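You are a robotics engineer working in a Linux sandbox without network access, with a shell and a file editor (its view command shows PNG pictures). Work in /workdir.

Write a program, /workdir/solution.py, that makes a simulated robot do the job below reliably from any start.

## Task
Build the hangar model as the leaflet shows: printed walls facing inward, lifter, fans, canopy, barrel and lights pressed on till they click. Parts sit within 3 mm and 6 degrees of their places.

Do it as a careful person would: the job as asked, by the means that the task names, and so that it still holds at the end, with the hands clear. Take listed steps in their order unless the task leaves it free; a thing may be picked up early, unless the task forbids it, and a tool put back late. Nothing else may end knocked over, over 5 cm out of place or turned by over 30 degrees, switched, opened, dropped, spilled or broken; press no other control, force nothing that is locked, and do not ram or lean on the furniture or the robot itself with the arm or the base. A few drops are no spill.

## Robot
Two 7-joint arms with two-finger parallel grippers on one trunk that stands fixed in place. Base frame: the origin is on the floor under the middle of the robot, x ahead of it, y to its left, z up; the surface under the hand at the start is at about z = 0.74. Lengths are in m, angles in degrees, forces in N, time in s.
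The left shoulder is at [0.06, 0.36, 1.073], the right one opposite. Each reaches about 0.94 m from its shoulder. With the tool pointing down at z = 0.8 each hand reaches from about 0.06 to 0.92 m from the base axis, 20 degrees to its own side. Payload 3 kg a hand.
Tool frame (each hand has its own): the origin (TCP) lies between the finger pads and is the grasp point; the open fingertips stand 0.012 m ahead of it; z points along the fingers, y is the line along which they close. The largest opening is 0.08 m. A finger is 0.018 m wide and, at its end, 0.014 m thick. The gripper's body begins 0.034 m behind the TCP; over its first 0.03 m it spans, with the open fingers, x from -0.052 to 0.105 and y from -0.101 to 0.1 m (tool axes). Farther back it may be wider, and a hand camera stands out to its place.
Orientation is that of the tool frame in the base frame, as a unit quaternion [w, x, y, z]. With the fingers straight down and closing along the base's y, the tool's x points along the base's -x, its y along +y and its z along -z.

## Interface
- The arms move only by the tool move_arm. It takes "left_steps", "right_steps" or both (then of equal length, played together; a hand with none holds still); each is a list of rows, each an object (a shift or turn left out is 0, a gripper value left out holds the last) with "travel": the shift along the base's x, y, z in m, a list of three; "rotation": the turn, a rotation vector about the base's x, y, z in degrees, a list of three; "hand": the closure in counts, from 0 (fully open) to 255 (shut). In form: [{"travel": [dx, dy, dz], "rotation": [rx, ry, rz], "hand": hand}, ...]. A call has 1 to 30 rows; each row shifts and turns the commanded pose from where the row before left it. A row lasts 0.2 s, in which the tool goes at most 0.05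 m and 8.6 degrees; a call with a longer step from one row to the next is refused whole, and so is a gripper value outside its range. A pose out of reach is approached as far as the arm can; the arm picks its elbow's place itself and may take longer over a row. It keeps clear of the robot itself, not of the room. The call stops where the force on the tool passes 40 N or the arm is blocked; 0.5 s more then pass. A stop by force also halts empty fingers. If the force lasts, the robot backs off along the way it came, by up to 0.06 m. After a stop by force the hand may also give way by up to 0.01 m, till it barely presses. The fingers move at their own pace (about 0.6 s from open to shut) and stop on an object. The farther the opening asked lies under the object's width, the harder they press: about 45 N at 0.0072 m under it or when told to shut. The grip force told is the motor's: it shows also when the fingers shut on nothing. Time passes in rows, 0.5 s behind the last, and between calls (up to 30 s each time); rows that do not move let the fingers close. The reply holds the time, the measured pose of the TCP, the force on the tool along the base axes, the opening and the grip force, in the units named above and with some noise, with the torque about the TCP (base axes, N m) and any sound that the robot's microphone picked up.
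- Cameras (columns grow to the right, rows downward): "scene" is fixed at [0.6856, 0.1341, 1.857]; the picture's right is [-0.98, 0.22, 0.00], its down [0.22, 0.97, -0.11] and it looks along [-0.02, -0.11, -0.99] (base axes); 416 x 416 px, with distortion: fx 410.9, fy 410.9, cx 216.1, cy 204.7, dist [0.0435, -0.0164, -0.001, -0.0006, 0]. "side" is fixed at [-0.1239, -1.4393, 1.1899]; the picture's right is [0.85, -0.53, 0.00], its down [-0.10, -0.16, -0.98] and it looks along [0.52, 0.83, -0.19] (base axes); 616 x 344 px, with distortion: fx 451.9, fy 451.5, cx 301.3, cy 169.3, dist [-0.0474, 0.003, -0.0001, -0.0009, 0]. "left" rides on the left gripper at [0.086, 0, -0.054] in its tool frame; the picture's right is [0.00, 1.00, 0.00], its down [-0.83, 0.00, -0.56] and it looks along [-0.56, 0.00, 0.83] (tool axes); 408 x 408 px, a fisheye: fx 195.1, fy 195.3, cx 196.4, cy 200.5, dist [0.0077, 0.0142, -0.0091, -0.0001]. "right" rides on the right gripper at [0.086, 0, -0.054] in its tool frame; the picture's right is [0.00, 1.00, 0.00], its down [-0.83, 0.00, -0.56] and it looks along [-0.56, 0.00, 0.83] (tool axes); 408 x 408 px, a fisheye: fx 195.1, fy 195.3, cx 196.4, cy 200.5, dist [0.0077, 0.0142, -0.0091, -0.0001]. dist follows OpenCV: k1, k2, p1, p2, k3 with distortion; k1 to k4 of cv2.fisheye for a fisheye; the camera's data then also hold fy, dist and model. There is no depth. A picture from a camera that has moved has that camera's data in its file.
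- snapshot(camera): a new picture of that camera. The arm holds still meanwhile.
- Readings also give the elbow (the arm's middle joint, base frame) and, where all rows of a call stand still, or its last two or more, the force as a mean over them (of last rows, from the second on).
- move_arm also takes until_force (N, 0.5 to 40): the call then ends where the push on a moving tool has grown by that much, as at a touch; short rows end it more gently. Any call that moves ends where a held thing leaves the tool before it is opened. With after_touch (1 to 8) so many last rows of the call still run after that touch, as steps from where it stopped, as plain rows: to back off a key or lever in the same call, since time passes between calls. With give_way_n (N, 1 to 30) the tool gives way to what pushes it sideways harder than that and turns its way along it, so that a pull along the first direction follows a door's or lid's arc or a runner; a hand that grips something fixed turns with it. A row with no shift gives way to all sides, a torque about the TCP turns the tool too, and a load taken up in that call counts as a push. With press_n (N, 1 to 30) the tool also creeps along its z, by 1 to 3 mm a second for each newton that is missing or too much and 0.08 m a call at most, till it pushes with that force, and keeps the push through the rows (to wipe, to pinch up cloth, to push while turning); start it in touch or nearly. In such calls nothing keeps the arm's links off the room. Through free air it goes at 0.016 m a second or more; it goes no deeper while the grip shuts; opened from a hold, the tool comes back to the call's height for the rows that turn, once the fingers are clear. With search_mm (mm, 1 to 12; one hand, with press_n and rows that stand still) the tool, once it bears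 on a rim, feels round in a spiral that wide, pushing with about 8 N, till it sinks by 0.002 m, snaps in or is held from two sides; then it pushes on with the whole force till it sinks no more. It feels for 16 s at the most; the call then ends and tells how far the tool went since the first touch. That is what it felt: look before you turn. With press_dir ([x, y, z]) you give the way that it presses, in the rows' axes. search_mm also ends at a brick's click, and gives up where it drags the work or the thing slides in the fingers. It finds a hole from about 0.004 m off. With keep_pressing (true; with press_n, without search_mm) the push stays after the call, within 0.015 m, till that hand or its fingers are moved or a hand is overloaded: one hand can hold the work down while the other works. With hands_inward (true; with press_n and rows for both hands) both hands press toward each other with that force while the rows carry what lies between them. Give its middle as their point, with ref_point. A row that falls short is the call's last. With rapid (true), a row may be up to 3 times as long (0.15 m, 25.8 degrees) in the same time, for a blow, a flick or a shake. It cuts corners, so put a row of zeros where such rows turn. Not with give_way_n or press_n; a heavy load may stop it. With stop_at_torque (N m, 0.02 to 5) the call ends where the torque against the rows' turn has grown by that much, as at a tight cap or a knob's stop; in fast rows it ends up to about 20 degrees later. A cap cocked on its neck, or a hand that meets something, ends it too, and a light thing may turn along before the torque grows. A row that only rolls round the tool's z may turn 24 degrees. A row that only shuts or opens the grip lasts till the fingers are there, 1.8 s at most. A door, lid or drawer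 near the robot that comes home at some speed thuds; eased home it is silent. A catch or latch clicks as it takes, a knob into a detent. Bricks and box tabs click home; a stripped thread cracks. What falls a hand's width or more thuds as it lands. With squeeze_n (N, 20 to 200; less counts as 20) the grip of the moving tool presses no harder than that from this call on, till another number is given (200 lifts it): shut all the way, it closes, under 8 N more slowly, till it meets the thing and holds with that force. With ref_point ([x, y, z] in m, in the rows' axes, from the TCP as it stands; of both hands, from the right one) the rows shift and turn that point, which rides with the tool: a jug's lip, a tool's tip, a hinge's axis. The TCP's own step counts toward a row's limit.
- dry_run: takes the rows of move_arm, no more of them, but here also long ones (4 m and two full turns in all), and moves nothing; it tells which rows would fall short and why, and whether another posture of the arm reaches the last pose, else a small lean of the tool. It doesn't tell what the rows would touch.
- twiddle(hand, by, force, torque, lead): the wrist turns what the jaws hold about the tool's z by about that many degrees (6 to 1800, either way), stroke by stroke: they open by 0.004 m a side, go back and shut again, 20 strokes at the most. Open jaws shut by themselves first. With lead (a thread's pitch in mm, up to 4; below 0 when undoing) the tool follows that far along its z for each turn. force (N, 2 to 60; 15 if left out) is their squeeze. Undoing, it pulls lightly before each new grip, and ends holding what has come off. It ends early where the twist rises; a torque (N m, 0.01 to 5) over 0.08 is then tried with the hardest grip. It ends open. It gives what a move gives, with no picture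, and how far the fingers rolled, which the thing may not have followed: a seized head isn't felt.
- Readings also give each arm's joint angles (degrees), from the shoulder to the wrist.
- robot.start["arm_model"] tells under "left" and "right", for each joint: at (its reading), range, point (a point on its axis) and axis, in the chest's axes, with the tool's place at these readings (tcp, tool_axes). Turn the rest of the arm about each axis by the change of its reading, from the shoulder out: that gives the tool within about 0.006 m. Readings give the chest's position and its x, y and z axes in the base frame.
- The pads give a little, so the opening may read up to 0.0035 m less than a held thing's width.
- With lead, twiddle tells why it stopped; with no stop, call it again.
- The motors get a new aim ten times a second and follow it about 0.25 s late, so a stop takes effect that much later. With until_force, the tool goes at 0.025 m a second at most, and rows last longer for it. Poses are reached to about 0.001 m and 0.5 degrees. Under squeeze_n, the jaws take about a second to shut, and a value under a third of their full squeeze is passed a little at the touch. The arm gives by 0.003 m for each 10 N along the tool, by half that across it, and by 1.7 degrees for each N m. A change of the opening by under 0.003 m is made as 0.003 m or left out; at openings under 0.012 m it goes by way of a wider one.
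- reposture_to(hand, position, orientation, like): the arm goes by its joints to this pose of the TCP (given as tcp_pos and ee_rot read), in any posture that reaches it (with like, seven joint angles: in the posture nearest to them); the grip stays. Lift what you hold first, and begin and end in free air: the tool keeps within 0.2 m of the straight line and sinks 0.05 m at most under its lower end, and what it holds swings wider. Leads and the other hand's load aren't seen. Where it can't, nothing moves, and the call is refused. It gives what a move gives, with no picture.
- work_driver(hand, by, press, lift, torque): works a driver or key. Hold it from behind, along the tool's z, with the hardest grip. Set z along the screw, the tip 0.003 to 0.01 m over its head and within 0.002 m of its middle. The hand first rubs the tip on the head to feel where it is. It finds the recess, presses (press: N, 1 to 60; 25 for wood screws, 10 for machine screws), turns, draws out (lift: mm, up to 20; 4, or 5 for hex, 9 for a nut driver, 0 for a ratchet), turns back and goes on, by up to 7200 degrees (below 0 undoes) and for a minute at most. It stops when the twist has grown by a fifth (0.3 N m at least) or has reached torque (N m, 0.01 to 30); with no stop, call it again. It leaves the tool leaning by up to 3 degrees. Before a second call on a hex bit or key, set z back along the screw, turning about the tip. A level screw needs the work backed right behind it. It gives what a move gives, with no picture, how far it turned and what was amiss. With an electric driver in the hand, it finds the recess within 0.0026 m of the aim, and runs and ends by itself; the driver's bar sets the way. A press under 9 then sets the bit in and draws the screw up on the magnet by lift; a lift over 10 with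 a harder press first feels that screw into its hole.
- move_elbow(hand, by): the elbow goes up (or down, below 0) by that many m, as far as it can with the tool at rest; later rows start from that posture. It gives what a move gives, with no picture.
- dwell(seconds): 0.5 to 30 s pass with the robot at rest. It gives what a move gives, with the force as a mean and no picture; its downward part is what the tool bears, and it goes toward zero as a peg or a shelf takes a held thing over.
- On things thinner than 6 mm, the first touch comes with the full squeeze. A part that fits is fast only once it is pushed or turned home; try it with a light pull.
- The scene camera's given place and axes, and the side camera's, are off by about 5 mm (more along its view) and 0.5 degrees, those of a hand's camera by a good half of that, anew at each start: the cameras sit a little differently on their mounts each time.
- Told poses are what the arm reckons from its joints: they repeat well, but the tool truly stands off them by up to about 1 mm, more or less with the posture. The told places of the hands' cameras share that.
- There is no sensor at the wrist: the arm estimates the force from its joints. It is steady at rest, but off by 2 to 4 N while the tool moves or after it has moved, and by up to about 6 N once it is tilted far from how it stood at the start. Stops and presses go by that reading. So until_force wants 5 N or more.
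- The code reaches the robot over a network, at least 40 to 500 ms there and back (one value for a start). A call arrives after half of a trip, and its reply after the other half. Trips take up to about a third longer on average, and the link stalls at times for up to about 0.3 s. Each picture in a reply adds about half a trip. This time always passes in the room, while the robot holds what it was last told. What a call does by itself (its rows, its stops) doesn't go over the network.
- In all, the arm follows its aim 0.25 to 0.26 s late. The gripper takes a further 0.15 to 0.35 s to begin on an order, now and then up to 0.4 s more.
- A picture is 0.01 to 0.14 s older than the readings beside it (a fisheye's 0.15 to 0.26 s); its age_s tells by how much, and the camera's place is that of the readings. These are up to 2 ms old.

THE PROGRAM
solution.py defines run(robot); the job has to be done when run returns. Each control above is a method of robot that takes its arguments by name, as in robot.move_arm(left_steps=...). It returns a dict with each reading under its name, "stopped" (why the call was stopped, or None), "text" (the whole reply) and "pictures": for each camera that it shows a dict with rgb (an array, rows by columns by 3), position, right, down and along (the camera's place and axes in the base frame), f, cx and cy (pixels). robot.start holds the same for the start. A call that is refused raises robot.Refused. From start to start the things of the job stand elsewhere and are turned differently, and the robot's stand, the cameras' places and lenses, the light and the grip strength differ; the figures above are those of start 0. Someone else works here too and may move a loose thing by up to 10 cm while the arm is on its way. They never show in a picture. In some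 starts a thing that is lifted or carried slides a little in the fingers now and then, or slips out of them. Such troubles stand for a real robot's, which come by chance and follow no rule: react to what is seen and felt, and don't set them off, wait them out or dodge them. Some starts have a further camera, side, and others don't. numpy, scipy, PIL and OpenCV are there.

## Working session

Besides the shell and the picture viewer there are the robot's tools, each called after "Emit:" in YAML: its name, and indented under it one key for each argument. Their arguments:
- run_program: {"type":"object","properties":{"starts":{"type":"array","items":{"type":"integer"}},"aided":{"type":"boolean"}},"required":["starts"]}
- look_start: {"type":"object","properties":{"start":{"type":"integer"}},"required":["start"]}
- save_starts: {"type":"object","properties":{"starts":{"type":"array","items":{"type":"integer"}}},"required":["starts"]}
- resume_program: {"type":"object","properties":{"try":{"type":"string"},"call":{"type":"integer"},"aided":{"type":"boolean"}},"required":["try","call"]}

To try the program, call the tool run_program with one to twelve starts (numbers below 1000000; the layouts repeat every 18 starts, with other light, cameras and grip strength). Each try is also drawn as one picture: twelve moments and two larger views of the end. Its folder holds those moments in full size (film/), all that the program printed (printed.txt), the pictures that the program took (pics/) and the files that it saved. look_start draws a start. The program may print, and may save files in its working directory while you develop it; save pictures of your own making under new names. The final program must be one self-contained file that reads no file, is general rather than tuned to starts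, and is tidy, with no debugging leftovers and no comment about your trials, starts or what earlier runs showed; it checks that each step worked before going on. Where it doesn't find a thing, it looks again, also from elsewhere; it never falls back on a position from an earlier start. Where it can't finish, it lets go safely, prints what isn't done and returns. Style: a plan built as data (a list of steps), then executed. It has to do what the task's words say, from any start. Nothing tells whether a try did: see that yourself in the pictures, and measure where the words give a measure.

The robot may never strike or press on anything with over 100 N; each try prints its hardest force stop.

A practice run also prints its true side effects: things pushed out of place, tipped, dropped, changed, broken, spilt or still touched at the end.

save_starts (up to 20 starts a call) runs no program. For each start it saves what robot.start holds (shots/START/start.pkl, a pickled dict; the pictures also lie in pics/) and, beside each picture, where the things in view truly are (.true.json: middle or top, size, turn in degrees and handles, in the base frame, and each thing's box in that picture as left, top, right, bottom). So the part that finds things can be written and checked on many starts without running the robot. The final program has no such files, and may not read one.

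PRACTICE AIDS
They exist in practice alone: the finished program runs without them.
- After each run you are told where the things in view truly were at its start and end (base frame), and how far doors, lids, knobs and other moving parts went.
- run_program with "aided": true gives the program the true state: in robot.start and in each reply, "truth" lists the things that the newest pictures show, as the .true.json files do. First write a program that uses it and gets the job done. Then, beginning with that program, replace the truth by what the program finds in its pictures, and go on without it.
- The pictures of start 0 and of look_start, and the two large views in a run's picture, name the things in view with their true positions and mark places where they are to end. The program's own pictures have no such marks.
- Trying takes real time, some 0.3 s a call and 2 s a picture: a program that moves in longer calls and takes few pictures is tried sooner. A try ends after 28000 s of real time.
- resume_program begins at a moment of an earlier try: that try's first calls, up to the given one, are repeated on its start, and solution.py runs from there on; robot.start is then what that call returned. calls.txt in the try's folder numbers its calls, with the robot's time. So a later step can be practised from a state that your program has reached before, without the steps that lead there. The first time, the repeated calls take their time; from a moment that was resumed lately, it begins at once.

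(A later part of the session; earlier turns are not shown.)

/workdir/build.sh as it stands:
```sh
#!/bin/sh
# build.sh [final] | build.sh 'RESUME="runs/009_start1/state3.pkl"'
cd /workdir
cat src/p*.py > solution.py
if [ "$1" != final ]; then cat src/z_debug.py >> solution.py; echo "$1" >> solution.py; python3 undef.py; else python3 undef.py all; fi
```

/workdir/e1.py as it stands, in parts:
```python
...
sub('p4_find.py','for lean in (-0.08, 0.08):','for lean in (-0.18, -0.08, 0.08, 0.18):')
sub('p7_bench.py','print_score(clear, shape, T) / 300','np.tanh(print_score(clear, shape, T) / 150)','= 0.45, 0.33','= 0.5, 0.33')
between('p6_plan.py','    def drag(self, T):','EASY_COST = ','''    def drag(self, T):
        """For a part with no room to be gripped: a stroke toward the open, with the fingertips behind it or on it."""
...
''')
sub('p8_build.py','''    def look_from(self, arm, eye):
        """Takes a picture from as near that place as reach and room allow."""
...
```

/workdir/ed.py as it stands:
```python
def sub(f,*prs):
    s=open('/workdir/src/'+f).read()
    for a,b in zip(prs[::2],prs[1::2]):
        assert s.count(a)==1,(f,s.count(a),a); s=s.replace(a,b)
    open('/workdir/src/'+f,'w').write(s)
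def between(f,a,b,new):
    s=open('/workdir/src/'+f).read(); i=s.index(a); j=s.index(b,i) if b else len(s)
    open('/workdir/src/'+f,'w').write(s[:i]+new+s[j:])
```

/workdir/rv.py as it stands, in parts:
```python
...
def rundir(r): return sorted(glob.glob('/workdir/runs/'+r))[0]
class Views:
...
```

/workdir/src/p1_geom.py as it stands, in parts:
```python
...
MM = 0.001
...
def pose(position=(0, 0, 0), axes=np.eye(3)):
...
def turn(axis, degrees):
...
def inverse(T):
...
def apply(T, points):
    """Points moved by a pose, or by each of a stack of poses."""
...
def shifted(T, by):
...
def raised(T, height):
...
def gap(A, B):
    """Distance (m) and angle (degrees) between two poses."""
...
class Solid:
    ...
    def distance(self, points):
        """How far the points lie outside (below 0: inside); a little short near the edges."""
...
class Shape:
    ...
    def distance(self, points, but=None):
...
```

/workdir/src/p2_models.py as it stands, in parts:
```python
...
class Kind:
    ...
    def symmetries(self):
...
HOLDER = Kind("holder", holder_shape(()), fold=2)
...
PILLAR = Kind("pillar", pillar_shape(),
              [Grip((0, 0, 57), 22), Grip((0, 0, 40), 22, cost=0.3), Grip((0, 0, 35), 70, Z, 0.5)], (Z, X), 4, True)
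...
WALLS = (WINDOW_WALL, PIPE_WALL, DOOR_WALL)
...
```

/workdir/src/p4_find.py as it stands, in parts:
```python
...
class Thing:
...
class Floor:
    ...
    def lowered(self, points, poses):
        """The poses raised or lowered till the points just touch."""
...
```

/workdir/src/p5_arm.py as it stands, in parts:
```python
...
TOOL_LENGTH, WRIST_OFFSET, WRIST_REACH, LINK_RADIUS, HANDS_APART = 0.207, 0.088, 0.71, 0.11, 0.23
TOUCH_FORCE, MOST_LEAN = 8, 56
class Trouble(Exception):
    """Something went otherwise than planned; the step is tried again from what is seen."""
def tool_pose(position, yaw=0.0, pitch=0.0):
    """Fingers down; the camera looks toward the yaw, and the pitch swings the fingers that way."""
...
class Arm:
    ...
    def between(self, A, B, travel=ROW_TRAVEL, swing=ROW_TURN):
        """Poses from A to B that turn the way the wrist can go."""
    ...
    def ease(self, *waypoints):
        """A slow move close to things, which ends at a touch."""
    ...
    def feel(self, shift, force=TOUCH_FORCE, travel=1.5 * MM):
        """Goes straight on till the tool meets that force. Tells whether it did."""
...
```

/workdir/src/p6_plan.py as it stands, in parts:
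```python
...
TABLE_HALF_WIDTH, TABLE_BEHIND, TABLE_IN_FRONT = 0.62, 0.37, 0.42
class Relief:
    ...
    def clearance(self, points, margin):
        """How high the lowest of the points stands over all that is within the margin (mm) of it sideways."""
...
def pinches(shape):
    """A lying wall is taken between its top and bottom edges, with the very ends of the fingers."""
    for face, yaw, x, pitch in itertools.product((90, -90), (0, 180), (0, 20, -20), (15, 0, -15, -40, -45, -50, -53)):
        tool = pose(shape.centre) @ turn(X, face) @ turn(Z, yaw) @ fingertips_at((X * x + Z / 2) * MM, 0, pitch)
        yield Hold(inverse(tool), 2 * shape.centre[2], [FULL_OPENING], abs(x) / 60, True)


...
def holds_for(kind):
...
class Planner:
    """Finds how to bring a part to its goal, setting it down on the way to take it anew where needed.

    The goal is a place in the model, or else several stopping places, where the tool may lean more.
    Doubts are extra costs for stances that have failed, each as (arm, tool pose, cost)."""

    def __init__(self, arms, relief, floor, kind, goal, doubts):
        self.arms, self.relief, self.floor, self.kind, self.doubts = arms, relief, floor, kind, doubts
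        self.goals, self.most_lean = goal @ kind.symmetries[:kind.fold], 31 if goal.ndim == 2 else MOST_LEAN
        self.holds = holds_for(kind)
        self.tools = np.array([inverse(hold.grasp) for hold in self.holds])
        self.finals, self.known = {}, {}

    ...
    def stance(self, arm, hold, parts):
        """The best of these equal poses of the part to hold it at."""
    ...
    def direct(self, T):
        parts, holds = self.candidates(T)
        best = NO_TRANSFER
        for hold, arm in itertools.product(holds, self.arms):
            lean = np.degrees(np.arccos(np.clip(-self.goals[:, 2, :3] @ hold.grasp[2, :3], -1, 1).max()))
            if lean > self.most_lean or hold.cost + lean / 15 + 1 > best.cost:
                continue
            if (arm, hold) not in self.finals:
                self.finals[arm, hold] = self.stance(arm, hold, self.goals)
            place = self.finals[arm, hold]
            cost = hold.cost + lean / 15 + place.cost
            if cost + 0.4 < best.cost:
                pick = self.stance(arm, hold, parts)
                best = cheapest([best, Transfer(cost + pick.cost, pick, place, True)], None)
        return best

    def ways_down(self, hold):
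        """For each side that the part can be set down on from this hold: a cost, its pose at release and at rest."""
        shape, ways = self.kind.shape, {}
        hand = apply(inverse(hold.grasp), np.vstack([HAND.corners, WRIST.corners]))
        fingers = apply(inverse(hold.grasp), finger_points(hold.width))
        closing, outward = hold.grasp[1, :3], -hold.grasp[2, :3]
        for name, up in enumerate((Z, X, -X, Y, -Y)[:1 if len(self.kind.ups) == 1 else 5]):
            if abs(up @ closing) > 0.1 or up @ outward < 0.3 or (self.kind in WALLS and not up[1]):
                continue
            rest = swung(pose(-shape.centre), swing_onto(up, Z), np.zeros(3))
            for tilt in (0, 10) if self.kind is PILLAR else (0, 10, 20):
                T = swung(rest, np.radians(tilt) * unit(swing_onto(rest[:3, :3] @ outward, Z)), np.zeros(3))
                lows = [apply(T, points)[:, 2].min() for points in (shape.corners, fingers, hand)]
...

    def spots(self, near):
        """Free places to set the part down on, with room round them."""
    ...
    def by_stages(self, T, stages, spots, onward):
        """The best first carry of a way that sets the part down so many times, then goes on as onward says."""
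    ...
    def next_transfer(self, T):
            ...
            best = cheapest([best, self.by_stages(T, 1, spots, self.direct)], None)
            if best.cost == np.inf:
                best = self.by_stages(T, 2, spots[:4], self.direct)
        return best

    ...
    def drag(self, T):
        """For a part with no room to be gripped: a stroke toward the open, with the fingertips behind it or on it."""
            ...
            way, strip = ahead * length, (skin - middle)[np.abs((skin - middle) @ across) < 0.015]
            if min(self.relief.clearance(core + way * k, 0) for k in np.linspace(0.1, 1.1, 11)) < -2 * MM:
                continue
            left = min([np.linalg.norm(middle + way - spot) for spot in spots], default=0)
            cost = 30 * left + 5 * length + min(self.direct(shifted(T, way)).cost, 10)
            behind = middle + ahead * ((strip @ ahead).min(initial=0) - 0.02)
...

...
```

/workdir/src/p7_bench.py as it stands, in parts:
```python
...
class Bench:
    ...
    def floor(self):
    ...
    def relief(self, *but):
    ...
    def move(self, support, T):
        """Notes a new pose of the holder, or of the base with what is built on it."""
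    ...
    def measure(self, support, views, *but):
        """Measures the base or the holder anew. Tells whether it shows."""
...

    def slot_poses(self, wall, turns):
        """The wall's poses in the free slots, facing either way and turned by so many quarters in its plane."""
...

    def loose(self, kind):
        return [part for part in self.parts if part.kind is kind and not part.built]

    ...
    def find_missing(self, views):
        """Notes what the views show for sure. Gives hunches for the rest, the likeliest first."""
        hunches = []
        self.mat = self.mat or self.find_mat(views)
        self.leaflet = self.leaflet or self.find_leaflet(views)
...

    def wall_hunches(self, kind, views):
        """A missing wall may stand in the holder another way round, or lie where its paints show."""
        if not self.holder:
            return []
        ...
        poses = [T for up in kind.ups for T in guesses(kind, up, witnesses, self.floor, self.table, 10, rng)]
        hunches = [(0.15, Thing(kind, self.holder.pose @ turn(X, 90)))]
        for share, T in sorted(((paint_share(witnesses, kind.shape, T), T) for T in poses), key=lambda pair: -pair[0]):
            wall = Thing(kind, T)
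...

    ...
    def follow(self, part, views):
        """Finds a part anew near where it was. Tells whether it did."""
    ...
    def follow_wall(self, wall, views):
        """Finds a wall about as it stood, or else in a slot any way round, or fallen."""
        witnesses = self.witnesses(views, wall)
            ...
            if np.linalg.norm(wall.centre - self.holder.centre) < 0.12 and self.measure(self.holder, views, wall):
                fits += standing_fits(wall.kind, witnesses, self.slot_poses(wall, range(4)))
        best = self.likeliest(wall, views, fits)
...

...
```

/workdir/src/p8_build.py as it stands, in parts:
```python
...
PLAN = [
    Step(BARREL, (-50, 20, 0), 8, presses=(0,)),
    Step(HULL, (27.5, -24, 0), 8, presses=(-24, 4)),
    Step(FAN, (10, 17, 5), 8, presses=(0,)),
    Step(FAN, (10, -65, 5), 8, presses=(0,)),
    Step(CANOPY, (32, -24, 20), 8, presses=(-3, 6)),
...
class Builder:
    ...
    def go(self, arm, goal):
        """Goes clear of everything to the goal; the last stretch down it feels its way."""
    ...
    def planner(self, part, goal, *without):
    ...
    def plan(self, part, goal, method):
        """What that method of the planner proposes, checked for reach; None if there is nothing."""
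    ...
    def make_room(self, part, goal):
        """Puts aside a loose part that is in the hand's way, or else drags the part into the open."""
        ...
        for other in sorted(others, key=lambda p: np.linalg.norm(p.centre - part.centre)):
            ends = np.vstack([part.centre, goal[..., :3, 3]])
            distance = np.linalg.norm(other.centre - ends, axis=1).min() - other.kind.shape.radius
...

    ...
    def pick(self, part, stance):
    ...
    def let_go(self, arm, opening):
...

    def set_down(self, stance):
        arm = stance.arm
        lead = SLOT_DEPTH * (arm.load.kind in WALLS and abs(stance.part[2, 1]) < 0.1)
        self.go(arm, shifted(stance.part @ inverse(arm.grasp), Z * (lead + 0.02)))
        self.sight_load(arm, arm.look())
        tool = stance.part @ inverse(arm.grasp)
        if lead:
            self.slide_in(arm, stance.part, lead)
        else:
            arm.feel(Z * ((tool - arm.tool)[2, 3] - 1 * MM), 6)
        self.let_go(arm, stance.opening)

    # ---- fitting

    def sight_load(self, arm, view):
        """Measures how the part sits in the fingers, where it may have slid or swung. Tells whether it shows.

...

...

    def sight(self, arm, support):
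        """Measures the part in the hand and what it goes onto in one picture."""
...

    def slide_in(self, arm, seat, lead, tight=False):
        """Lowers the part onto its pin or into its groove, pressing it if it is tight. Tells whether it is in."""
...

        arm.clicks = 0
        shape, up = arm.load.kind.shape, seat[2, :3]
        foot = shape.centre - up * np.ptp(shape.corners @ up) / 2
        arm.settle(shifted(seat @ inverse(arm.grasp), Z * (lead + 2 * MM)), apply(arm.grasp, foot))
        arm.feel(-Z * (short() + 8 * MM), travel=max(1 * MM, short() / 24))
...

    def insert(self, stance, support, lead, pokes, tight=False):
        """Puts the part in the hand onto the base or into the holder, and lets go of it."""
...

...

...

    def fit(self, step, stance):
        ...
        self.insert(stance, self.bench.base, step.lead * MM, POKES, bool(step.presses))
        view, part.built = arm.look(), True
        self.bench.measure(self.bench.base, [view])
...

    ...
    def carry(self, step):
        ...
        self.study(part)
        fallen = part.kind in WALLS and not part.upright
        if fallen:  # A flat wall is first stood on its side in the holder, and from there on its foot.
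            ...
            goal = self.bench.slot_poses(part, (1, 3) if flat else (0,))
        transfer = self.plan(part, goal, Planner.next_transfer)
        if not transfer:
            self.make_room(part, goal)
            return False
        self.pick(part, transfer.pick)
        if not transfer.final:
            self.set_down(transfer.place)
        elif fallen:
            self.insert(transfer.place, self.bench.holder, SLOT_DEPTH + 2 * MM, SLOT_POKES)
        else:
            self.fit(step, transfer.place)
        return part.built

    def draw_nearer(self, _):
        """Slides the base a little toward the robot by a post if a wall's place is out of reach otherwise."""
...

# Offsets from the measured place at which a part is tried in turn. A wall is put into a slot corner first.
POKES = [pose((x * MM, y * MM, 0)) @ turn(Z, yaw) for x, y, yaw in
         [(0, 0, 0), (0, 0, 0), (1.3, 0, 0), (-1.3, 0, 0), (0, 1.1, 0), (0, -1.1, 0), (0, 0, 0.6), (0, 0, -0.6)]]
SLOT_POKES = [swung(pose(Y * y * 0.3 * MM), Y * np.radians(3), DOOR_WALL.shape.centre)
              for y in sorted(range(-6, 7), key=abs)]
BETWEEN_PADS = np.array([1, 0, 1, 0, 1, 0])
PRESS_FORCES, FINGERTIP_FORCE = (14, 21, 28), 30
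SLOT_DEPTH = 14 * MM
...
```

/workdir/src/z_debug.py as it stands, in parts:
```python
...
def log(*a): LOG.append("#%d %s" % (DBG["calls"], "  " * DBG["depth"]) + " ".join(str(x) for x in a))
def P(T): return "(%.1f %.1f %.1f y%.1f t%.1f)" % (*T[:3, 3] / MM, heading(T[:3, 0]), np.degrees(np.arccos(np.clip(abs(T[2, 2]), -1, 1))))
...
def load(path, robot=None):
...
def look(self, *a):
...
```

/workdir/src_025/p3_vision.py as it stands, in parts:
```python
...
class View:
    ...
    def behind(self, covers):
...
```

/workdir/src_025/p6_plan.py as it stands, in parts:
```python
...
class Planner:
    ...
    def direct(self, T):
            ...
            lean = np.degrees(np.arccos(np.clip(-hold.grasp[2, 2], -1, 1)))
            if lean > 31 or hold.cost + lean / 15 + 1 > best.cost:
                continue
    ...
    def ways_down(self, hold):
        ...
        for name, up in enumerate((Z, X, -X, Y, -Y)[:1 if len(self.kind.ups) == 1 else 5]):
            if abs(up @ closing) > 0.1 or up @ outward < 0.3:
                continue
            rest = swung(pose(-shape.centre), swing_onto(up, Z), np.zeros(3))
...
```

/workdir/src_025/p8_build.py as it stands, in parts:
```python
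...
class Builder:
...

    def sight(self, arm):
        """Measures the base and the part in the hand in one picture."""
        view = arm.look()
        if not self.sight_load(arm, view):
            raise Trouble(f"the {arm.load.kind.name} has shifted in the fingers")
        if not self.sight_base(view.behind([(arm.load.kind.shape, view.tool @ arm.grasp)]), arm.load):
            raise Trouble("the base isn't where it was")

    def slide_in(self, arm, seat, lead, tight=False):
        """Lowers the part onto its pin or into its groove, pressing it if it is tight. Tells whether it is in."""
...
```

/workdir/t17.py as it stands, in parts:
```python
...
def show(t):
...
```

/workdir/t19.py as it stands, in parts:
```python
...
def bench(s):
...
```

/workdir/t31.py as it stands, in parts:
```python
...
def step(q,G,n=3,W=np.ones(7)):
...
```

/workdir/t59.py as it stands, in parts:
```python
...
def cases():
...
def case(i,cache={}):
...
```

```bash
cd /workdir && cat > t61.py <<'E'
exec(open('t60.py').read().split("for i in eval")[0])
B=load(sorted(glob.glob(rundir('029_start61')+'/state*'))[0]); arm=B.arms[0]; print(arm.chain.limits, arm.chain.fence)
np.set_printoptions(precision=2,suppress=True)
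arm.chain.limits=arm.chain.limits+[[-99],[99]]; arm.chain.fence=9
for x,y in ((0.646,0.285),(0.646,0.185),(0.698,0.285),(0.698,0.335),(0.75,0.285)):
  for p in (30,40):
    tool=tool_pose((x-0.015,y,0.8),0,p); above=raised(tool,0.87)
    poses = arm.between(arm.home, above, 0.02, 5) + [above]
    a=arm.chain.follow(arm.home_angles,poses,0); q=arm.chain.follow(a,arm.between(above, tool, 0.02),0) if a is not None else None
    print(x,y,p,a,q)
E
python3 t61.py
```

```text
[[-164.  -99. -164.    6. -164.  -33. -209.]
 [ 164.   99.  164.  174.  164.  179.  119.]] 0.5200125376671006
0.646 0.285 30 [ 24.29  21.95 -20.8  138.01 -26.    -9.58  33.71] [ 26.6   34.49 -22.65 134.71 -23.14 -18.46  34.93]
0.646 0.285 40 [ 59.54  44.83 -62.85 135.22 -48.83 -35.16  73.72] None
0.646 0.185 30 [ 32.61  24.1  -21.81 129.18 -55.35  -1.7   70.5 ] [ 45.73  39.63 -36.48 124.6  -57.03 -13.83  81.07]
0.646 0.185 40 [  22.87   24.31  -10.85  119.91 -120.      5.56  132.92] [  16.97   33.23   -2.82  115.76 -133.89   11.3   146.72]
0.698 0.285 30 [ 16.    26.51 -10.95 128.76 -13.74  -4.82  21.46] [ 17.26  37.23 -12.2  125.52 -12.69 -12.18  22.54]
0.698 0.285 40 [ 31.93  32.18 -29.16 131.   -20.67 -21.11  34.12] [ 31.37  44.04 -27.95 126.85 -17.19 -28.11  35.41]
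0.698 0.335 30 [  6.09  25.81  -3.83 130.05  -1.35  -5.79   4.44] [  5.67  36.39  -3.37 126.77  -1.17 -13.08   4.68]
0.698 0.335 40 [  9.89  28.96  -8.17 132.89  -3.49 -21.61   7.86] [  9.36  40.28  -7.5  128.51  -2.94 -28.51   8.46]
0.75 0.285 30 [ 12.23  32.12  -6.85 117.98  -8.1    0.28  15.46] [ 12.83  41.78  -7.58 114.78  -7.69  -6.12  16.35]
0.75 0.285 40 [ 20.83  35.24 -16.91 121.08 -11.68 -15.17  22.73] [ 20.91  45.75 -16.86 116.92  -9.78 -21.21  23.64]
```

```bash
cd /workdir && rm -rf src_slot && cp -r src src_slot && python3 - <<'E'
from ed import *
sub('p6_plan.py','(15, 0, -15, -40, -45, -50, -53)','(15, 0, -15, -40, -45, -49)',
'''            if abs(up @ closing) > 0.1 or up @ outward < 0.3 or (self.kind in WALLS and not up[1]):
''','''            if abs(up @ closing) > 0.1 or up @ outward < 0.3:
''','''            for tilt in (0, 10) if self.kind is PILLAR else (0, 10, 20):
''','''            for tilt in [0] if self.kind in WALLS else (0, 10) if self.kind is PILLAR else (0, 10, 20):
''','''            if best.cost == np.inf:
                best = self.by_stages(T, 2, spots[:4], self.direct)
''','''            for stages in (2, 3):
                if best.cost == np.inf:
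                    best = self.by_stages(T, stages, spots[:4], self.direct)
''','''    The goal is a place in the model, or else several stopping places, where the tool may lean more.
''','','''        self.goals, self.most_lean = goal @ kind.symmetries[:kind.fold], 31 if goal.ndim == 2 else MOST_LEAN
        self.holds = holds_for(kind)
''','''        self.goals, self.holds = goal @ kind.symmetries[:kind.fold], holds_for(kind)
''','lean > self.most_lean','lean > 31')
between('p7_bench.py','    def slot_poses(','    def loose(','')
sub('p7_bench.py','''self.slot_poses(wall, range(4)))''','''[T for S in self.slots for T in S @ HOLDER.symmetries])''',
'or else in a slot any way round, or fallen','or else in a slot, or fallen',
'''        """A missing wall may stand in the holder another way round, or lie where its paints show."""
''','''        """A wall that isn't in the holder may lie where its paints show."""
''','''        hunches = [(0.15, Thing(kind, self.holder.pose @ turn(X, 90)))]
''','''        hunches = []
''')
between('p8_build.py','        fallen = part.kind in WALLS','    def draw_nearer','''        transfer = self.plan(part, goal, Planner.next_transfer)
        if not transfer:
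            self.make_room(part, goal)
            return False
        self.pick(part, transfer.pick)
        if transfer.final:
            self.fit(step, transfer.place)
        else:
            self.set_down(transfer.place)
        return part.built

''')
between('p8_build.py','    def insert(','        view, part.built = arm.look(), True','''    def insert(self, step, stance):
        """Puts the part in the hand into its place on the base and lets go of it."""
        arm, part, base, lead = stance.arm, stance.arm.load, self.bench.base, step.lead * MM
        place = inverse(base.pose) @ stance.part

        def over(height):
            return shifted(base.pose @ place @ inverse(arm.grasp), Z * (lead + height))

        self.go(arm, over(0.022))
        for poke in POKES:
            self.sight(arm)
            arm.ease(over(0.018), over(8 * MM))
            self.sight(arm)
            if self.slide_in(arm, base.pose @ place @ poke, lead, bool(step.presses)):
                break
            arm.move(raised(arm.aim, over(0.018)[2, 3]), travel=5 * MM)
        else:
            raise Trouble(f"the {part.kind.name} doesn't go home")
        self.let_go(arm, stance.opening)
        part.pose = base.pose @ place

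    def fit(self, step, stance):
        arm, part = stance.arm, stance.arm.load
        self.insert(step, stance)
''')
between('p8_build.py','    def sight(self','    def slide_in','''    def sight(self, arm):
        """Measures the part in the hand and the base in one picture."""
        view, part = arm.look(), arm.load
        if not self.sight_load(arm, view):
            raise Trouble(f"the {part.kind.name} has shifted in the fingers")
        if not self.bench.measure(self.bench.base, [view.behind([(part.kind.shape, view.tool @ arm.grasp)])], part):
            raise Trouble("the base isn't where it was")

''')
between('p8_build.py','SLOT_POKES =','BETWEEN_PADS =','')
sub('p8_build.py',' A wall is put into a slot corner first.','',
'''        shape, up = arm.load.kind.shape, seat[2, :3]
        foot = shape.centre - up * np.ptp(shape.corners @ up) / 2
''','''        foot = arm.load.kind.shape.centre * (1, 1, 0)
''','''np.vstack([part.centre, goal[..., :3, 3]])''','''np.array([part.centre, goal[:3, 3]])''')
between('p8_build.py','    def set_down(','    # ---- fitting','''    def set_down(self, stance):
        arm, holder = stance.arm, self.bench.holder
        in_slot = arm.load.kind in WALLS and holder.kind.shape.distance(inverse(holder.pose @ pose(Z * 3 * MM))
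        self.let_go(arm, stance.opening)

''')
between('p8_build.py','    def set_down(','    # ---- fitting','''    def set_down(self, stance):
        """Sets the part in the hand down gently, a wall also back into its slot."""
        arm, slots = stance.arm, self.bench.slots if stance.arm.load.kind in WALLS else []
        lead = SLOT_DEPTH * any(gap(slot, stance.part)[0] < 0.04 for slot in slots)
        self.go(arm, shifted(stance.part @ inverse(arm.grasp), Z * (lead + 0.02)))
        self.sight_load(arm, arm.look())
        tool = stance.part @ inverse(arm.grasp)
        if lead:
            self.slide_in(arm, stance.part, lead)
        else:
            arm.ease(pose(arm.aim[:3, 3], tool[:3, :3]))
            arm.feel(Z * ((tool - arm.tool)[2, 3] - 1 * MM), 6)
        self.let_go(arm, stance.opening)

''')
E
./build.sh; diff <(grep -A8 "def slide_in" src_025/p8_build.py) <(grep -A8 "def slide_in" src/p8_build.py)
cat > t60.py <<'E'
exec(open('t59.py').read().split("if __name__=='__main__':\n    C")[0])
def St(x): return "%s%s"%(x.arm.hand[0],P(x.tool@turn(Y,180)))
def Tr(x): return "T%.1f %s > %s %s"%(x.cost,St(x.pick),St(x.place),x.final) if x.pick else "NONE"
for i in eval(sys.argv[1]):
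    b,w,vs,t=case(i); b.follow(w,vs); r=cases()[i][0]
    B=load(sorted(glob.glob(rundir(r)+'/state*'))[0]); B.bench=b; B.doubts=[]
    for s in PLAN[:5]:
        p=b.loose(s.kind)[0]; p.pose=b.base.pose@s.place; p.built=True
    for a in B.arms: a.load=None; a.chain.fence=b.middle[1]+TABLE_HALF_WIDTH-LINK_RADIUS
    print(i,r,w.kind.name,np.round(w.centre-b.middle,3),P(w.pose)); goal=b.base.pose@[s for s in PLAN if s.kind is w.kind][0].place
    for _ in range(7):
        t0=time.time(); pl=B.planner(w,goal); t=pl.next_transfer(w.pose); what='carry'
        if not t.pick: t=pl.drag(w.pose); what='drag '
        print('  ',what,Tr(t),'%.0fs'%(time.time()-t0),flush=True)
        if not t.pick or t.final: break
        w.pose=b.floor.lowered(w.kind.shape.corners,t.place.part if what=='carry' else shifted(w.pose,(t.place.part-t.pick.part)[:3,3]))
E
(OMP_NUM_THREADS=1 python3 t60.py '[21,29]' > v/w0.txt 2>&1 &  OMP_NUM_THREADS=1 python3 t60.py '[44,55,63]' > v/w1.txt 2>&1; wait); cat v/w0.txt v/w1.txt
```

```text
7c7,8
<         arm.settle(shifted(seat @ inverse(arm.grasp), Z * (lead + 2 * MM)), arm.grasp[:3, 3])
---
>         foot = arm.load.kind.shape.centre * (1, 1, 0)
>         arm.settle(shifted(seat @ inverse(arm.grasp), Z * (lead + 2 * MM)), apply(arm.grasp, foot))
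9d9
<         if not tight:
21 029_start61 pipe wall [-0.016  0.179 -0.014] (655.9 221.9 751.5 y-15.1 t90.0)
   drag  T14.4 l(712.4 189.1 766.0 y-75.0 t0.0) > l(602.4 189.1 766.0 y-75.0 t0.0) False 1s
   carry T13.9 l(537.1 189.1 764.0 y-15.1 t0.0) > l(443.4 22.8 754.5 y-45.0 t0.0) False 38s
   carry T11.8 r(441.9 24.3 756.8 y135.0 t45.0) > r(391.3 -51.1 783.1 y135.0 t45.0) False 32s
   carry T6.2 l(363.0 -57.7 782.7 y-135.0 t50.0) > l(380.4 -101.0 799.2 y-90.0 t40.0) False 1s
   carry T1.3 l(380.4 -103.2 802.0 y-90.0 t0.0) > l(675.8 104.7 828.1 y0.0 t0.1) True 0s
29 029_start63 door wall [ 0.039  0.193 -0.014] (718.0 253.9 751.5 y-90.7 t90.0)
   carry T16.5 l(752.1 259.0 765.9 y-90.7 t15.0) > l(426.3 56.6 756.4 y-45.0 t15.0) False 28s
   carry T12.7 l(431.8 51.2 756.8 y-45.0 t45.0) > l(430.3 -58.0 783.1 y-90.0 t45.0) False 34s
   carry T7.5 r(455.0 -73.3 782.7 y-0.0 t50.0) > r(431.9 -53.9 799.2 y135.0 t40.0) False 3s
   carry T2.6 l(430.3 -52.3 802.0 y-45.0 t0.0) > l(773.4 13.1 827.0 y-90.0 t0.1) True 0s
44 029_start71 pipe wall [-0.     0.175 -0.014] (683.5 212.5 751.5 y-37.7 t90.0)
   carry T16.6 l(651.3 194.5 765.9 y-37.7 t15.0) > l(432.8 54.5 756.4 y-45.0 t15.0) False 31s
   carry T11.8 r(441.5 45.8 756.8 y135.0 t45.0) > r(380.0 134.0 783.1 y90.0 t45.0) False 32s
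   carry T6.8 r(355.3 149.3 782.7 y180.0 t50.0) > r(381.6 42.7 799.2 y135.0 t40.0) False 2s
   carry T1.7 l(380.0 44.3 802.0 y-45.0 t0.0) > l(675.9 105.3 827.1 y179.9 t0.3) True 0s
55 029_start77 door wall [-0.025  0.217 -0.014] (660.3 220.5 751.5 y96.1 t90.0)
   carry T16.2 l(695.7 209.8 765.9 y-83.9 t15.0) > l(488.8 -11.2 756.4 y-45.0 t15.0) False 35s
   carry T12.6 l(480.1 -2.5 756.8 y-45.0 t45.0) > l(478.6 -6.7 783.1 y-90.0 t45.0) False 31s
   carry T7.4 l(503.3 -22.0 782.7 y0.0 t50.0) > l(480.2 -20.5 799.2 y-135.0 t40.0) False 2s
   carry T2.5 r(478.6 -22.0 802.0 y45.0 t0.0) > r(779.9 -40.6 826.8 y90.1 t0.2) True 0s
63 029_start77 window wall [ 0.066  0.155 -0.005] (819.4 168.1 758.9 y-79.4 t87.7)
   carry T14.6 l(782.4 183.7 768.8 y-79.4 t10.8) > l(464.9 13.1 754.5 y-45.0 t0.0) False 34s
   carry T12.4 l(480.6 -2.5 756.8 y-45.0 t45.0) > l(489.9 9.8 783.1 y-135.0 t45.0) False 32s
   carry T7.2 r(461.6 16.4 782.7 y135.0 t50.0) > r(480.7 -23.6 799.2 y135.0 t40.0) False 1s
   carry T2.3 l(479.1 -22.0 802.0 y-45.0 t0.0) > l(780.0 54.6 827.2 y-89.9 t0.1) True 0s
```

```bash
cd /workdir && python3 - <<'E'
from ed import *
sub('p8_build.py','''        foot = arm.load.kind.shape.centre * (1, 1, 0)
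''','','apply(arm.grasp, foot))','arm.grasp[:3, 3])')
between('p8_build.py','    def set_down(','    # ---- fitting','''    def set_down(self, stance):
        """Sets the part in the hand down gently. A wall goes back into its slot, or has to stand plumb."""
        arm, wall = stance.arm, stance.arm.load.kind in WALLS
        lead = SLOT_DEPTH * (wall and any(gap(slot, stance.part)[0] < 0.04 for slot in self.bench.slots))
        self.go(arm, shifted(stance.part @ inverse(arm.grasp), Z * (lead + 0.02)))
        self.sight_load(arm, arm.look())
        tool = stance.part @ inverse(arm.grasp)
        if wall:
            arm.ease(pose(arm.aim[:3, 3], tool[:3, :3]))
        if lead:
            self.slide_in(arm, stance.part, lead)
        else:
            arm.feel(Z * ((tool - arm.tool)[2, 3] - 1 * MM), 6)
        self.let_go(arm, stance.opening)

''')
sub('p6_plan.py','''            if min(self.relief.clearance(core + way * k, 0) for k in np.linspace(0.1, 1.1, 11)) < -2 * MM:
                continue
''','''            snagged = np.mean(self.relief.clearance(core[:, None] + np.linspace(0.1 * way, 1.1 * way, 11), 0) < -2 * MM)
            if snagged > 0.1:
                continue
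''','cost = 30 * left + 5 * length','cost = 30 * left + 50 * snagged + 5 * length')
E
./build.sh 'ONLY=(5,6,7,8,9,10,11,12); DROP="random"'
```

```text
(no output)
```

Emit:
run_program:
  starts: [61,63,71,77,64]
  aided: true

```text
start 61: the program ran to its end; ended at 3915 s after 1346 calls; force stops 0; side effects: none; picture: runs/030_start61/film.png
truly, at the start (base frame, m): grooved pillar middle [0.523, 0.389, 0.785], turned -32.0 degrees; grooved pillar middle [0.542, 0.075, 0.785], turned 38.0 degrees; grooved pillar middle [0.605, 0.389, 0.785], turned 34.0 degrees; grooved pillar middle [0.532, 0.23, 0.785], turned 14.0 degrees; door wall panel middle [0.646, 0.285, 0.79], turned -90.0 degrees; pipe wall panel middle [0.698, 0.285, 0.79], turned -90.0 degrees; window wall panel middle [0.75, 0.285, 0.79], turned -90.0 degrees; corner rail middle [0.736, -0.265, 0.755], turned -90.0 degrees; warning light middle [0.653, -0.162, 0.76], turned 177.0 degrees; warning light middle [0.611, -0.221, 0.76], turned 158.0 degrees; lifter hull middle [0.52, -0.205, 0.763], turned 159.0 degrees; cockpit canopy middle [0.703, -0.26, 0.757], turned -90.0 degrees; fuel barrel middle [0.571, -0.476, 0.751], turned -96.0 degrees; lift fan middle [0.61, -0.166, 0.756], turned 155.0 degrees; lift fan middle [0.825, -0.269, 0.746], turned 115.0 degrees; slotted wall holder middle [0.698, 0.285, 0.76], turned -90.0 degrees
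truly, at the end (base frame, m): grooved pillar middle [0.723, -0.084, 0.801], turned -90.0 degrees; grooved pillar middle [0.723, 0.105, 0.801], turned -90.0 degrees; grooved pillar middle [0.628, 0.105, 0.801], turned 0.0 degrees; grooved pillar middle [0.723, 0.01, 0.801], turned 0.0 degrees; door wall panel middle [0.446, -0.175, 0.742], turned -109.0 degrees; pipe wall panel middle [0.408, 0.126, 0.742], turned 45.0 degrees; window wall panel middle [0.723, 0.058, 0.8], turned -90.0 degrees; corner rail middle [0.736, -0.265, 0.755], turned -90.0 degrees; warning light middle [0.653, -0.162, 0.76], turned 177.0 degrees; warning light middle [0.611, -0.221, 0.76], turned 158.0 degrees; lifter hull middle [0.381, -0.04, 0.753], turned -135.0 degrees; cockpit canopy middle [0.703, -0.26, 0.757], turned -90.0 degrees; fuel barrel middle [0.571, -0.476, 0.751], turned -96.0 degrees; lift fan middle [0.61, -0.166, 0.756], turned 155.0 degrees; lift fan middle [0.825, -0.269, 0.746], turned 115.0 degrees; slotted wall holder middle [0.696, 0.285, 0.76], turned -90.0 degrees
#119 trouble: the left arm: stopped in row 5 (left hand): the held thing left the tool; the commanded pose is now the measured one
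#282 trouble: the door wall isn't where it was
#376 trouble: the left arm: stopped in row 25 (left hand): the held thing left the tool; the commanded pose is now the measured one
#407 trouble: the left arm: stopped in row 17 (left hand): the held thing left the tool; the commanded pose is now the measured one
#495 trouble: the right arm: stopped in row 16 (right hand): the held thing left the tool; the commanded pose is now the measured one
#596 trouble: the right arm: stopped in row 10 (right hand): the held thing left the tool; the commanded pose is now the measured one
#1251 trouble: the left arm: stopped in row 5 (left hand): the held thing left the tool; the commanded pose is now the measured one
Not done: the door wall didn't get to its place; the pipe wall didn't get to its place
calls 1346 views 345 clock 3914.6 real 4812 cpu 1651

start 63: the program ran to its end; ended at 2846 s after 1031 calls; force stops 0; side effects: none; picture: runs/030_start63/film.png
truly, at the start (base frame, m): grooved pillar middle [0.603, 0.256, 0.785], turned -88.0 degrees; grooved pillar middle [0.686, 0.409, 0.785], turned -93.0 degrees; grooved pillar middle [0.579, 0.123, 0.785], turned -161.0 degrees; grooved pillar middle [0.593, 0.212, 0.785], turned -24.0 degrees; door wall panel middle [0.696, 0.335, 0.79], turned -90.0 degrees; pipe wall panel middle [0.748, 0.335, 0.79], turned -90.0 degrees; window wall panel middle [0.8, 0.335, 0.79], turned -90.0 degrees; corner rail middle [0.867, -0.352, 0.751], turned 41.0 degrees; warning light middle [0.601, -0.334, 0.76], turned -60.0 degrees; warning light middle [0.648, -0.321, 0.76], turned 17.0 degrees; lifter hull middle [0.635, -0.219, 0.763], turned 151.0 degrees; cockpit canopy middle [0.83, -0.202, 0.757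], turned -131.0 degrees; fuel barrel middle [0.713, -0.452, 0.751], turned -93.0 degrees; lift fan middle [0.586, -0.026, 0.756], turned -41.0 degrees; lift fan middle [0.615, -0.093, 0.756], turned -2.0 degrees; slotted wall holder middle [0.748, 0.335, 0.76], turned -90.0 degrees
truly, at the end (base frame, m): grooved pillar middle [0.773, 0.155, 0.801], turned 0.0 degrees; grooved pillar middle [0.773, -0.035, 0.801], turned -180.0 degrees; grooved pillar middle [0.678, 0.155, 0.801], turned 180.0 degrees; grooved pillar middle [0.773, 0.06, 0.801], turned -1.0 degrees; door wall panel middle [0.773, 0.012, 0.8], turned -90.0 degrees; pipe wall panel middle [0.725, 0.155, 0.8], turned 0.0 degrees; window wall panel middle [0.856, 0.282, 0.752], turned -72.0 degrees; corner rail middle [0.868, -0.352, 0.751], turned 40.0 degrees; warning light middle [0.601, -0.334, 0.76], turned -60.0 degrees; warning light middle [0.648, -0.321, 0.76], turned 17.0 degrees; lifter hull middle [0.635, -0.219, 0.763], turned 151.0 degrees; cockpit canopy middle [0.83, -0.202, 0.757], turned -131.0 degrees; fuel barrel middle [0.713, -0.452, 0.751], turned -93.0 degrees; lift fan middle [0.586, -0.026, 0.756], turned -41.0 degrees; lift fan middle [0.615, -0.093, 0.756], turned -2.0 degrees; slotted wall holder middle [0.747, 0.335, 0.76], turned -90.0 degrees
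#730 trouble: the window wall isn't where it was
Not done: no window wall is to be seen
calls 1031 views 308 clock 2845.6 real 3161 cpu 845

start 71: the program ran to its end; ended at 3863 s after 1271 calls; force stops 0; side effects: none; picture: runs/030_start71/film.png
truly, at the start (base frame, m): grooved pillar middle [0.59, 0.407, 0.785], turned -115.0 degrees; grooved pillar middle [0.641, 0.388, 0.785], turned -101.0 degrees; grooved pillar middle [0.619, 0.164, 0.785], turned -150.0 degrees; grooved pillar middle [0.803, 0.288, 0.785], turned -20.0 degrees; door wall panel middle [0.646, 0.285, 0.79], turned -90.0 degrees; pipe wall panel middle [0.698, 0.285, 0.79], turned -90.0 degrees; window wall panel middle [0.75, 0.285, 0.79], turned -90.0 degrees; corner rail middle [0.736, -0.265, 0.755], turned -90.0 degrees; warning light middle [0.638, -0.358, 0.76], turned 147.0 degrees; warning light middle [0.587, -0.356, 0.76], turned -146.0 degrees; lifter hull middle [0.578, -0.202, 0.763], turned -90.0 degrees; cockpit canopy middle [0.702, -0.417, 0.75], turned -22.0 degrees; fuel barrel middle [0.564, -0.422, 0.751], turned -115.0 degrees; lift fan middle [0.575, -0.142, 0.756], turned 82.0 degrees; lift fan middle [0.53, -0.043, 0.756], turned 153.0 degrees; slotted wall holder middle [0.698, 0.285, 0.76], turned -90.0 degrees
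truly, at the end (base frame, m): grooved pillar middle [0.712, 0.072, 0.801], turned -99.0 degrees; grooved pillar middle [0.619, 0.087, 0.801], turned -99.0 degrees; grooved pillar middle [0.683, -0.116, 0.801], turned -99.0 degrees; grooved pillar middle [0.697, -0.022, 0.801], turned -9.0 degrees; door wall panel middle [0.69, -0.068, 0.8], turned -98.0 degrees; pipe wall panel middle [0.355, -0.023, 0.742], turned 135.0 degrees; window wall panel middle [0.726, 0.168, 0.752], turned -92.0 degrees; corner rail middle [0.736, -0.265, 0.755], turned -90.0 degrees; warning light middle [0.638, -0.358, 0.76], turned 147.0 degrees; warning light middle [0.587, -0.356, 0.76], turned -146.0 degrees; lifter hull middle [0.578, -0.202, 0.763], turned -90.0 degrees; cockpit canopy middle [0.702, -0.417, 0.75], turned -22.0 degrees; fuel barrel middle [0.564, -0.422, 0.751], turned -115.0 degrees; lift fan middle [0.575, -0.142, 0.756], turned 82.0 degrees; lift fan middle [0.53, -0.043, 0.756], turned 153.0 degrees; slotted wall holder middle [0.697, 0.285, 0.76], turned -90.0 degrees
#1172 trouble: the window wall isn't where it was
Not done: the pipe wall didn't get to its place; the window wall didn't get to its place
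calls 1271 views 324 clock 3862.7 real 4443 cpu 1408

start 77: the program ran to its end; ended at 3092 s after 1189 calls; force stops 0; side effects: none; picture: runs/030_start77/film.png
truly, at the start (base frame, m): grooved pillar middle [0.546, 0.313, 0.751], turned 25.0 degrees; grooved pillar middle [0.639, 0.001, 0.785], turned 54.0 degrees; grooved pillar middle [0.706, 0.194, 0.785], turned -117.0 degrees; grooved pillar middle [0.616, 0.386, 0.785], turned 98.0 degrees; door wall panel middle [0.746, 0.285, 0.79], turned -90.0 degrees; pipe wall panel middle [0.798, 0.285, 0.79], turned -90.0 degrees; window wall panel middle [0.85, 0.285, 0.79], turned -90.0 degrees; corner rail middle [0.836, -0.265, 0.755], turned -90.0 degrees; warning light middle [0.64, -0.088, 0.76], turned -137.0 degrees; warning light middle [0.653, -0.35, 0.76], turned -90.0 degrees; lifter hull middle [0.626, -0.247, 0.763], turned 17.0 degrees; cockpit canopy middle [0.679, -0.385, 0.757], turned 162.0 degrees; fuel barrel middle [0.803, -0.34, 0.765], turned -90.0 degrees; lift fan middle [0.718, -0.29, 0.756], turned -90.0 degrees; lift fan middle [0.71, -0.211, 0.756], turned -75.0 degrees; hangar base middle [0.763, 0.01, 0.802], turned -90.0 degrees
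truly, at the end (base frame, m): grooved pillar middle [0.782, -0.088, 0.801], turned 180.0 degrees; grooved pillar middle [0.686, 0.102, 0.801], turned 89.0 degrees; grooved pillar middle [0.781, 0.007, 0.801], turned 1.0 degrees; grooved pillar middle [0.781, 0.102, 0.801], turned 90.0 degrees; door wall panel middle [0.781, -0.04, 0.8], turned -90.0 degrees; pipe wall panel middle [0.734, 0.102, 0.8], turned 0.0 degrees; window wall panel middle [0.78, 0.054, 0.8], turned -90.0 degrees; corner rail middle [0.835, -0.265, 0.755], turned -90.0 degrees; warning light middle [0.494, 0.017, 0.75], turned -165.0 degrees; warning light middle [0.653, -0.35, 0.76], turned -90.0 degrees; lifter hull middle [0.626, -0.247, 0.763], turned 17.0 degrees; cockpit canopy middle [0.679, -0.385, 0.757], turned 162.0 degrees; fuel barrel middle [0.803, -0.34, 0.765], turned -90.0 degrees; lift fan middle [0.718, -0.29, 0.756], turned -90.0 degrees; lift fan middle [0.71, -0.211, 0.756], turned -75.0 degrees
#91 trouble: the light isn't where it was
#453 trouble: the left arm: stopped in row 5 (left hand): the held thing left the tool; the commanded pose is now the measured one
#468 trouble: the door wall isn't where it was
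#576 trouble: the right arm: stopped in row 7 (right hand): the held thing left the tool; the commanded pose is now the measured one
#822 trouble: the left arm: stopped in row 5 (left hand): the held thing left the tool; the commanded pose is now the measured one
#840 trouble: the pipe wall isn't where it was
The hangar is built.
calls 1189 views 317 clock 3092.0 real 3561 cpu 956

start 64: the program ran to its end; ended at 4975 s after 1548 calls; force stops 0; side effects: none; picture: runs/030_start64/film.png
truly, at the start (base frame, m): grooved pillar middle [0.588, 0.287, 0.785], turned -63.0 degrees; grooved pillar middle [0.544, -0.007, 0.785], turned -31.0 degrees; grooved pillar middle [0.53, 0.191, 0.785], turned -84.0 degrees; grooved pillar middle [0.54, -0.056, 0.785], turned -85.0 degrees; door wall panel middle [0.646, 0.185, 0.79], turned -90.0 degrees; pipe wall panel middle [0.698, 0.185, 0.79], turned -90.0 degrees; window wall panel middle [0.75, 0.185, 0.79], turned -90.0 degrees; corner rail middle [0.736, -0.365, 0.755], turned -90.0 degrees; warning light middle [0.735, -0.501, 0.748], turned -7.0 degrees; warning light middle [0.611, -0.395, 0.76], turned 171.0 degrees; lifter hull middle [0.573, -0.292, 0.763], turned -100.0 degrees; cockpit canopy middle [0.625, -0.507, 0.753], turned -90.0 degrees; fuel barrel middle [0.862, -0.44, 0.751], turned -54.0 degrees; lift fan middle [0.548, -0.196, 0.756], turned 44.0 degrees; lift fan middle [0.618, -0.45, 0.756], turned -90.0 degrees; slotted wall holder middle [0.698, 0.185, 0.76], turned -90.0 degrees
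truly, at the end (base frame, m): grooved pillar middle [0.628, 0.005, 0.801], turned -90.0 degrees; grooved pillar middle [0.723, -0.184, 0.801], turned -90.0 degrees; grooved pillar middle [0.723, 0.005, 0.801], turned -91.0 degrees; grooved pillar middle [0.723, -0.09, 0.801], turned -89.0 degrees; door wall panel middle [0.722, -0.042, 0.8], turned -90.0 degrees; pipe wall panel middle [0.377, -0.018, 0.78], turned -45.0 degrees; window wall panel middle [0.694, 0.125, 0.765], turned -83.0 degrees; corner rail middle [0.736, -0.365, 0.755], turned -90.0 degrees; warning light middle [0.735, -0.501, 0.748], turned -7.0 degrees; warning light middle [0.611, -0.395, 0.76], turned 171.0 degrees; lifter hull middle [0.573, -0.292, 0.763], turned -100.0 degrees; cockpit canopy middle [0.625, -0.507, 0.753], turned -90.0 degrees; fuel barrel middle [0.862, -0.44, 0.751], turned -54.0 degrees; lift fan middle [0.548, -0.196, 0.756], turned 44.0 degrees; lift fan middle [0.618, -0.45, 0.756], turned -90.0 degrees
#70 trouble: the right arm: stopped in row 6 (right hand): the held thing left the tool; the commanded pose is now the measured one
#257 trouble: the door wall isn't where it was
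#742 trouble: there is no way to take the door wall
#769 trouble: there is no way to take the door wall
#796 trouble: there is no way to take the door wall
#823 trouble: there is no way to take the door wall
#850 trouble: there is no way to take the door wall
#877 trouble: there is no way to take the door wall
#1185 trouble: the right arm: stopped in row 13 (right hand): the held thing left the tool; the commanded pose is now the measured one
Not done: there is no way to take the door wall; the pipe wall didn't get to its place
calls 1548 views 437 clock 4975.1 real 5899 cpu 2296
```

```bash
cd /workdir; cat > t62.py <<'E'
# t62.py run wall : true states at studies and in hand
exec(open('rv.py').read())
import sys,re
r,name=sys.argv[1],sys.argv[2]
V=Views(r); last=None; out=[]
L=open(rundir(r)+'/log.txt').read(); st=[(int(m[1]),m[2]) for m in re.finditer(r'#(\d+) +STEP \d+ (\w+)',L)]+[(99999,'')]
a,b=[(x[0],y[0]) for x,y in zip(st,st[1:]) if x[1]==name][0]
ev=[(int(m[1]),m[2]) for m in re.finditer(r'#(\d+) +(TROUBLE|drag|put_aside|insert)',L)]
for k,d in enumerate(V.raw):
    tr=[t for t in (d['truth'] or []) if name in t['name']]
    if tr:
        t=tr[0]; s="%s(%.0f %.0f y%.0f t%d z%.0f+%.0f)"%('H' if d['held'] else '',t['centre'][0]/MM,t['centre'][1]/MM,t['yaw'],t['tilt'],t['foot_top_z'][0]/MM,np.ptp(t['foot_top_z'])/MM)
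        if s!=last and d['tag']!='sight': ev.append((d['call'],'v%d'%k+s))
        last=s
print(r,name,' '.join('#%d %s'%e for e in sorted(ev) if a<=e[0]<=b))
E
python3 t62.py 030_start61 door; python3 t62.py 030_start61 pipe; python3 t62.py 030_start71 pipe; python3 t62.py 030_start64 pipe
```

```text
030_start61 door #211 v66(646 285 y-90 t0 z756+68) #237 v72(663 225 y-90 t90 z750+29) #264 v81H(382 44 y-45 t90 z760+4) #273 v82(382 44 y-45 t90 z740+3) #282 TROUBLE #282 v85(425 123 y-45 t90 z740+3) #314 v95H(360 -123 y94 t90 z759+81) #324 v96(361 -168 y-90 t90 z740+3) #350 v104H(382 45 y137 t90 z759+81) #360 v105(382 45 y90 t90 z740+81) #376 TROUBLE #380 v110(411 79 y-120 t90 z740+3) #407 TROUBLE #413 v119(364 69 y-133 t90 z740+3) #441 v128H(362 87 y-93 t90 z759+81) #451 v129(362 87 y45 t90 z740+81) #467 v134H(382 87 y0 t0 z761+68) #477 v135(381 86 y0 t0 z740+68) #494 insert #495 TROUBLE #499 v140(599 -41 y64 t95 z763+13) #532 v151H(444 -41 y45 t91 z759+4) #541 v152(444 -41 y45 t90 z740+3) #562 v157H(444 -60 y-79 t90 z759+81) #572 v158(445 -23 y-91 t90 z740+3) #596 TROUBLE #598 v166H(446 -175 y-109 t90 z740+3) #606 v167(446 -175 y-109 t90 z740+3) #622 put_aside #641 v179H(446 -175 y-109 t90 z740+3)
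030_start61 pipe #649 v180(700 285 y-90 t6 z756+68) #670 v185(710 261 y-92 t90 z770+3) #686 drag #698 v192(624 262 y-90 t62 z749+35) #711 drag #721 v198(618 262 y-90 t66 z749+31) #727 drag #739 v201(600 254 y-90 t84 z750+10) #752 drag #764 v207(599 249 y-90 t84 z750+10) #770 drag #783 v210(595 247 y-89 t85 z750+9) #796 drag #809 v216(592 233 y-91 t90 z750+3) #827 v221H(445 191 y-90 t90 z757+7) #836 v222(444 192 y-90 t90 z740+3) #855 v227H(382 190 y76 t90 z759+81) #865 v228(350 157 y-135 t90 z740+3) #891 v236H(383 171 y175 t90 z759+81) #901 v237(352 139 y45 t90 z740+3) #927 v245H(383 149 y-7 t90 z759+81) #937 v246(353 119 y-135 t90 z740+3) #963 v254H(360 151 y-180 t90 z759+81) #973 v255(330 120 y45 t90 z740+3) #999 v263H(382 254 y-61 t90 z759+81) #1009 v264(382 254 y45 t90 z740+81) #1026 v269H(382 152 y45 t0 z760+68)
030_start71 pipe #445 v127(698 285 y-90 t0 z756+68) #471 v133(660 189 y-38 t90 z750+3) #487 drag #499 v140(571 185 y-48 t90 z750+3) #517 v145H(379 67 y-45 t90 z760+3) #526 v146(379 67 y-45 t90 z740+3) #547 v151H(379 192 y-106 t90 z760+81) #557 v152(380 155 y91 t90 z740+3) #583 v160H(379 46 y-144 t90 z760+81) #593 v161(347 15 y45 t90 z740+3) #621 v169H(379 4 y118 t90 z760+81) #631 v170(407 -23 y-44 t90 z740+3) #660 v178H(378 131 y12 t90 z760+81) #670 v179(377 133 y90 t90 z740+81) #687 v184H(378 -80 y90 t0 z760+68) #696 v185(414 -81 y90 t90 z740+3) #721 v193H(377 -81 y-84 t90 z760+81) #731 v194(345 -48 y135 t90 z740+3) #757 v202H(379 87 y-43 t90 z760+81) #767 v203(380 130 y-90 t90 z740+3) #793 v211H(379 25 y15 t90 z760+81) #803 v212(347 -7 y-135 t90 z740+3) #834 v220H(378 -80 y107 t90 z760+81) #844 v221(378 -126 y-90 t90 z740+3) #870 v229H(378 107 y-15 t90 z760+81) #880 v230(378 108 y-90 t90 z740+81) #900 v235H(380 2 y135 t0 z760+68)
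030_start64 pipe #877 TROUBLE #901 v281(651 84 y-29 t94 z750+21) #929 v289(652 82 y-29 t90 z750+24) #934 v290H(440 64 y89 t91 z760+82) #944 v291(445 24 y96 t90 z740+3) #970 v299H(378 -59 y60 t90 z760+81) #980 v300(377 -60 y45 t90 z740+81) #996 v305H(376 128 y90 t0 z760+68) #1005 v306(340 128 y90 t90 z740+3) #1031 v314H(380 25 y53 t90 z759+81) #1041 v315(380 25 y-135 t90 z740+81) #1059 v320H(377 107 y90 t0 z758+68) #1068 v321(341 107 y90 t90 z740+3) #1094 v329H(374 109 y34 t90 z760+81) #1104 v330(400 134 y-136 t90 z740+3) #1130 v338H(376 86 y65 t90 z761+81) #1140 v339(376 87 y-45 t90 z740+81) #1158 v344H(377 86 y90 t0 z761+68) #1167 v345(377 86 y90 t0 z740+68) #1184 insert #1185 TROUBLE #1189 v350(566 18 y50 t79 z750+29) #1219 v359H(439 6 y-168 t91 z759+81) #1229 v360(409 -26 y46 t90 z740+3) #1257 v368H(377 45 y-90 t90 z759+81) #1267 v369(402 20 y-45 t90 z740+3) #1295 v377H(377 4 y-46 t90 z759+81) #1305 v378(389 15 y44 t90 z740+3) #1333 v386H(378 -18 y65 t90 z759+81)
```

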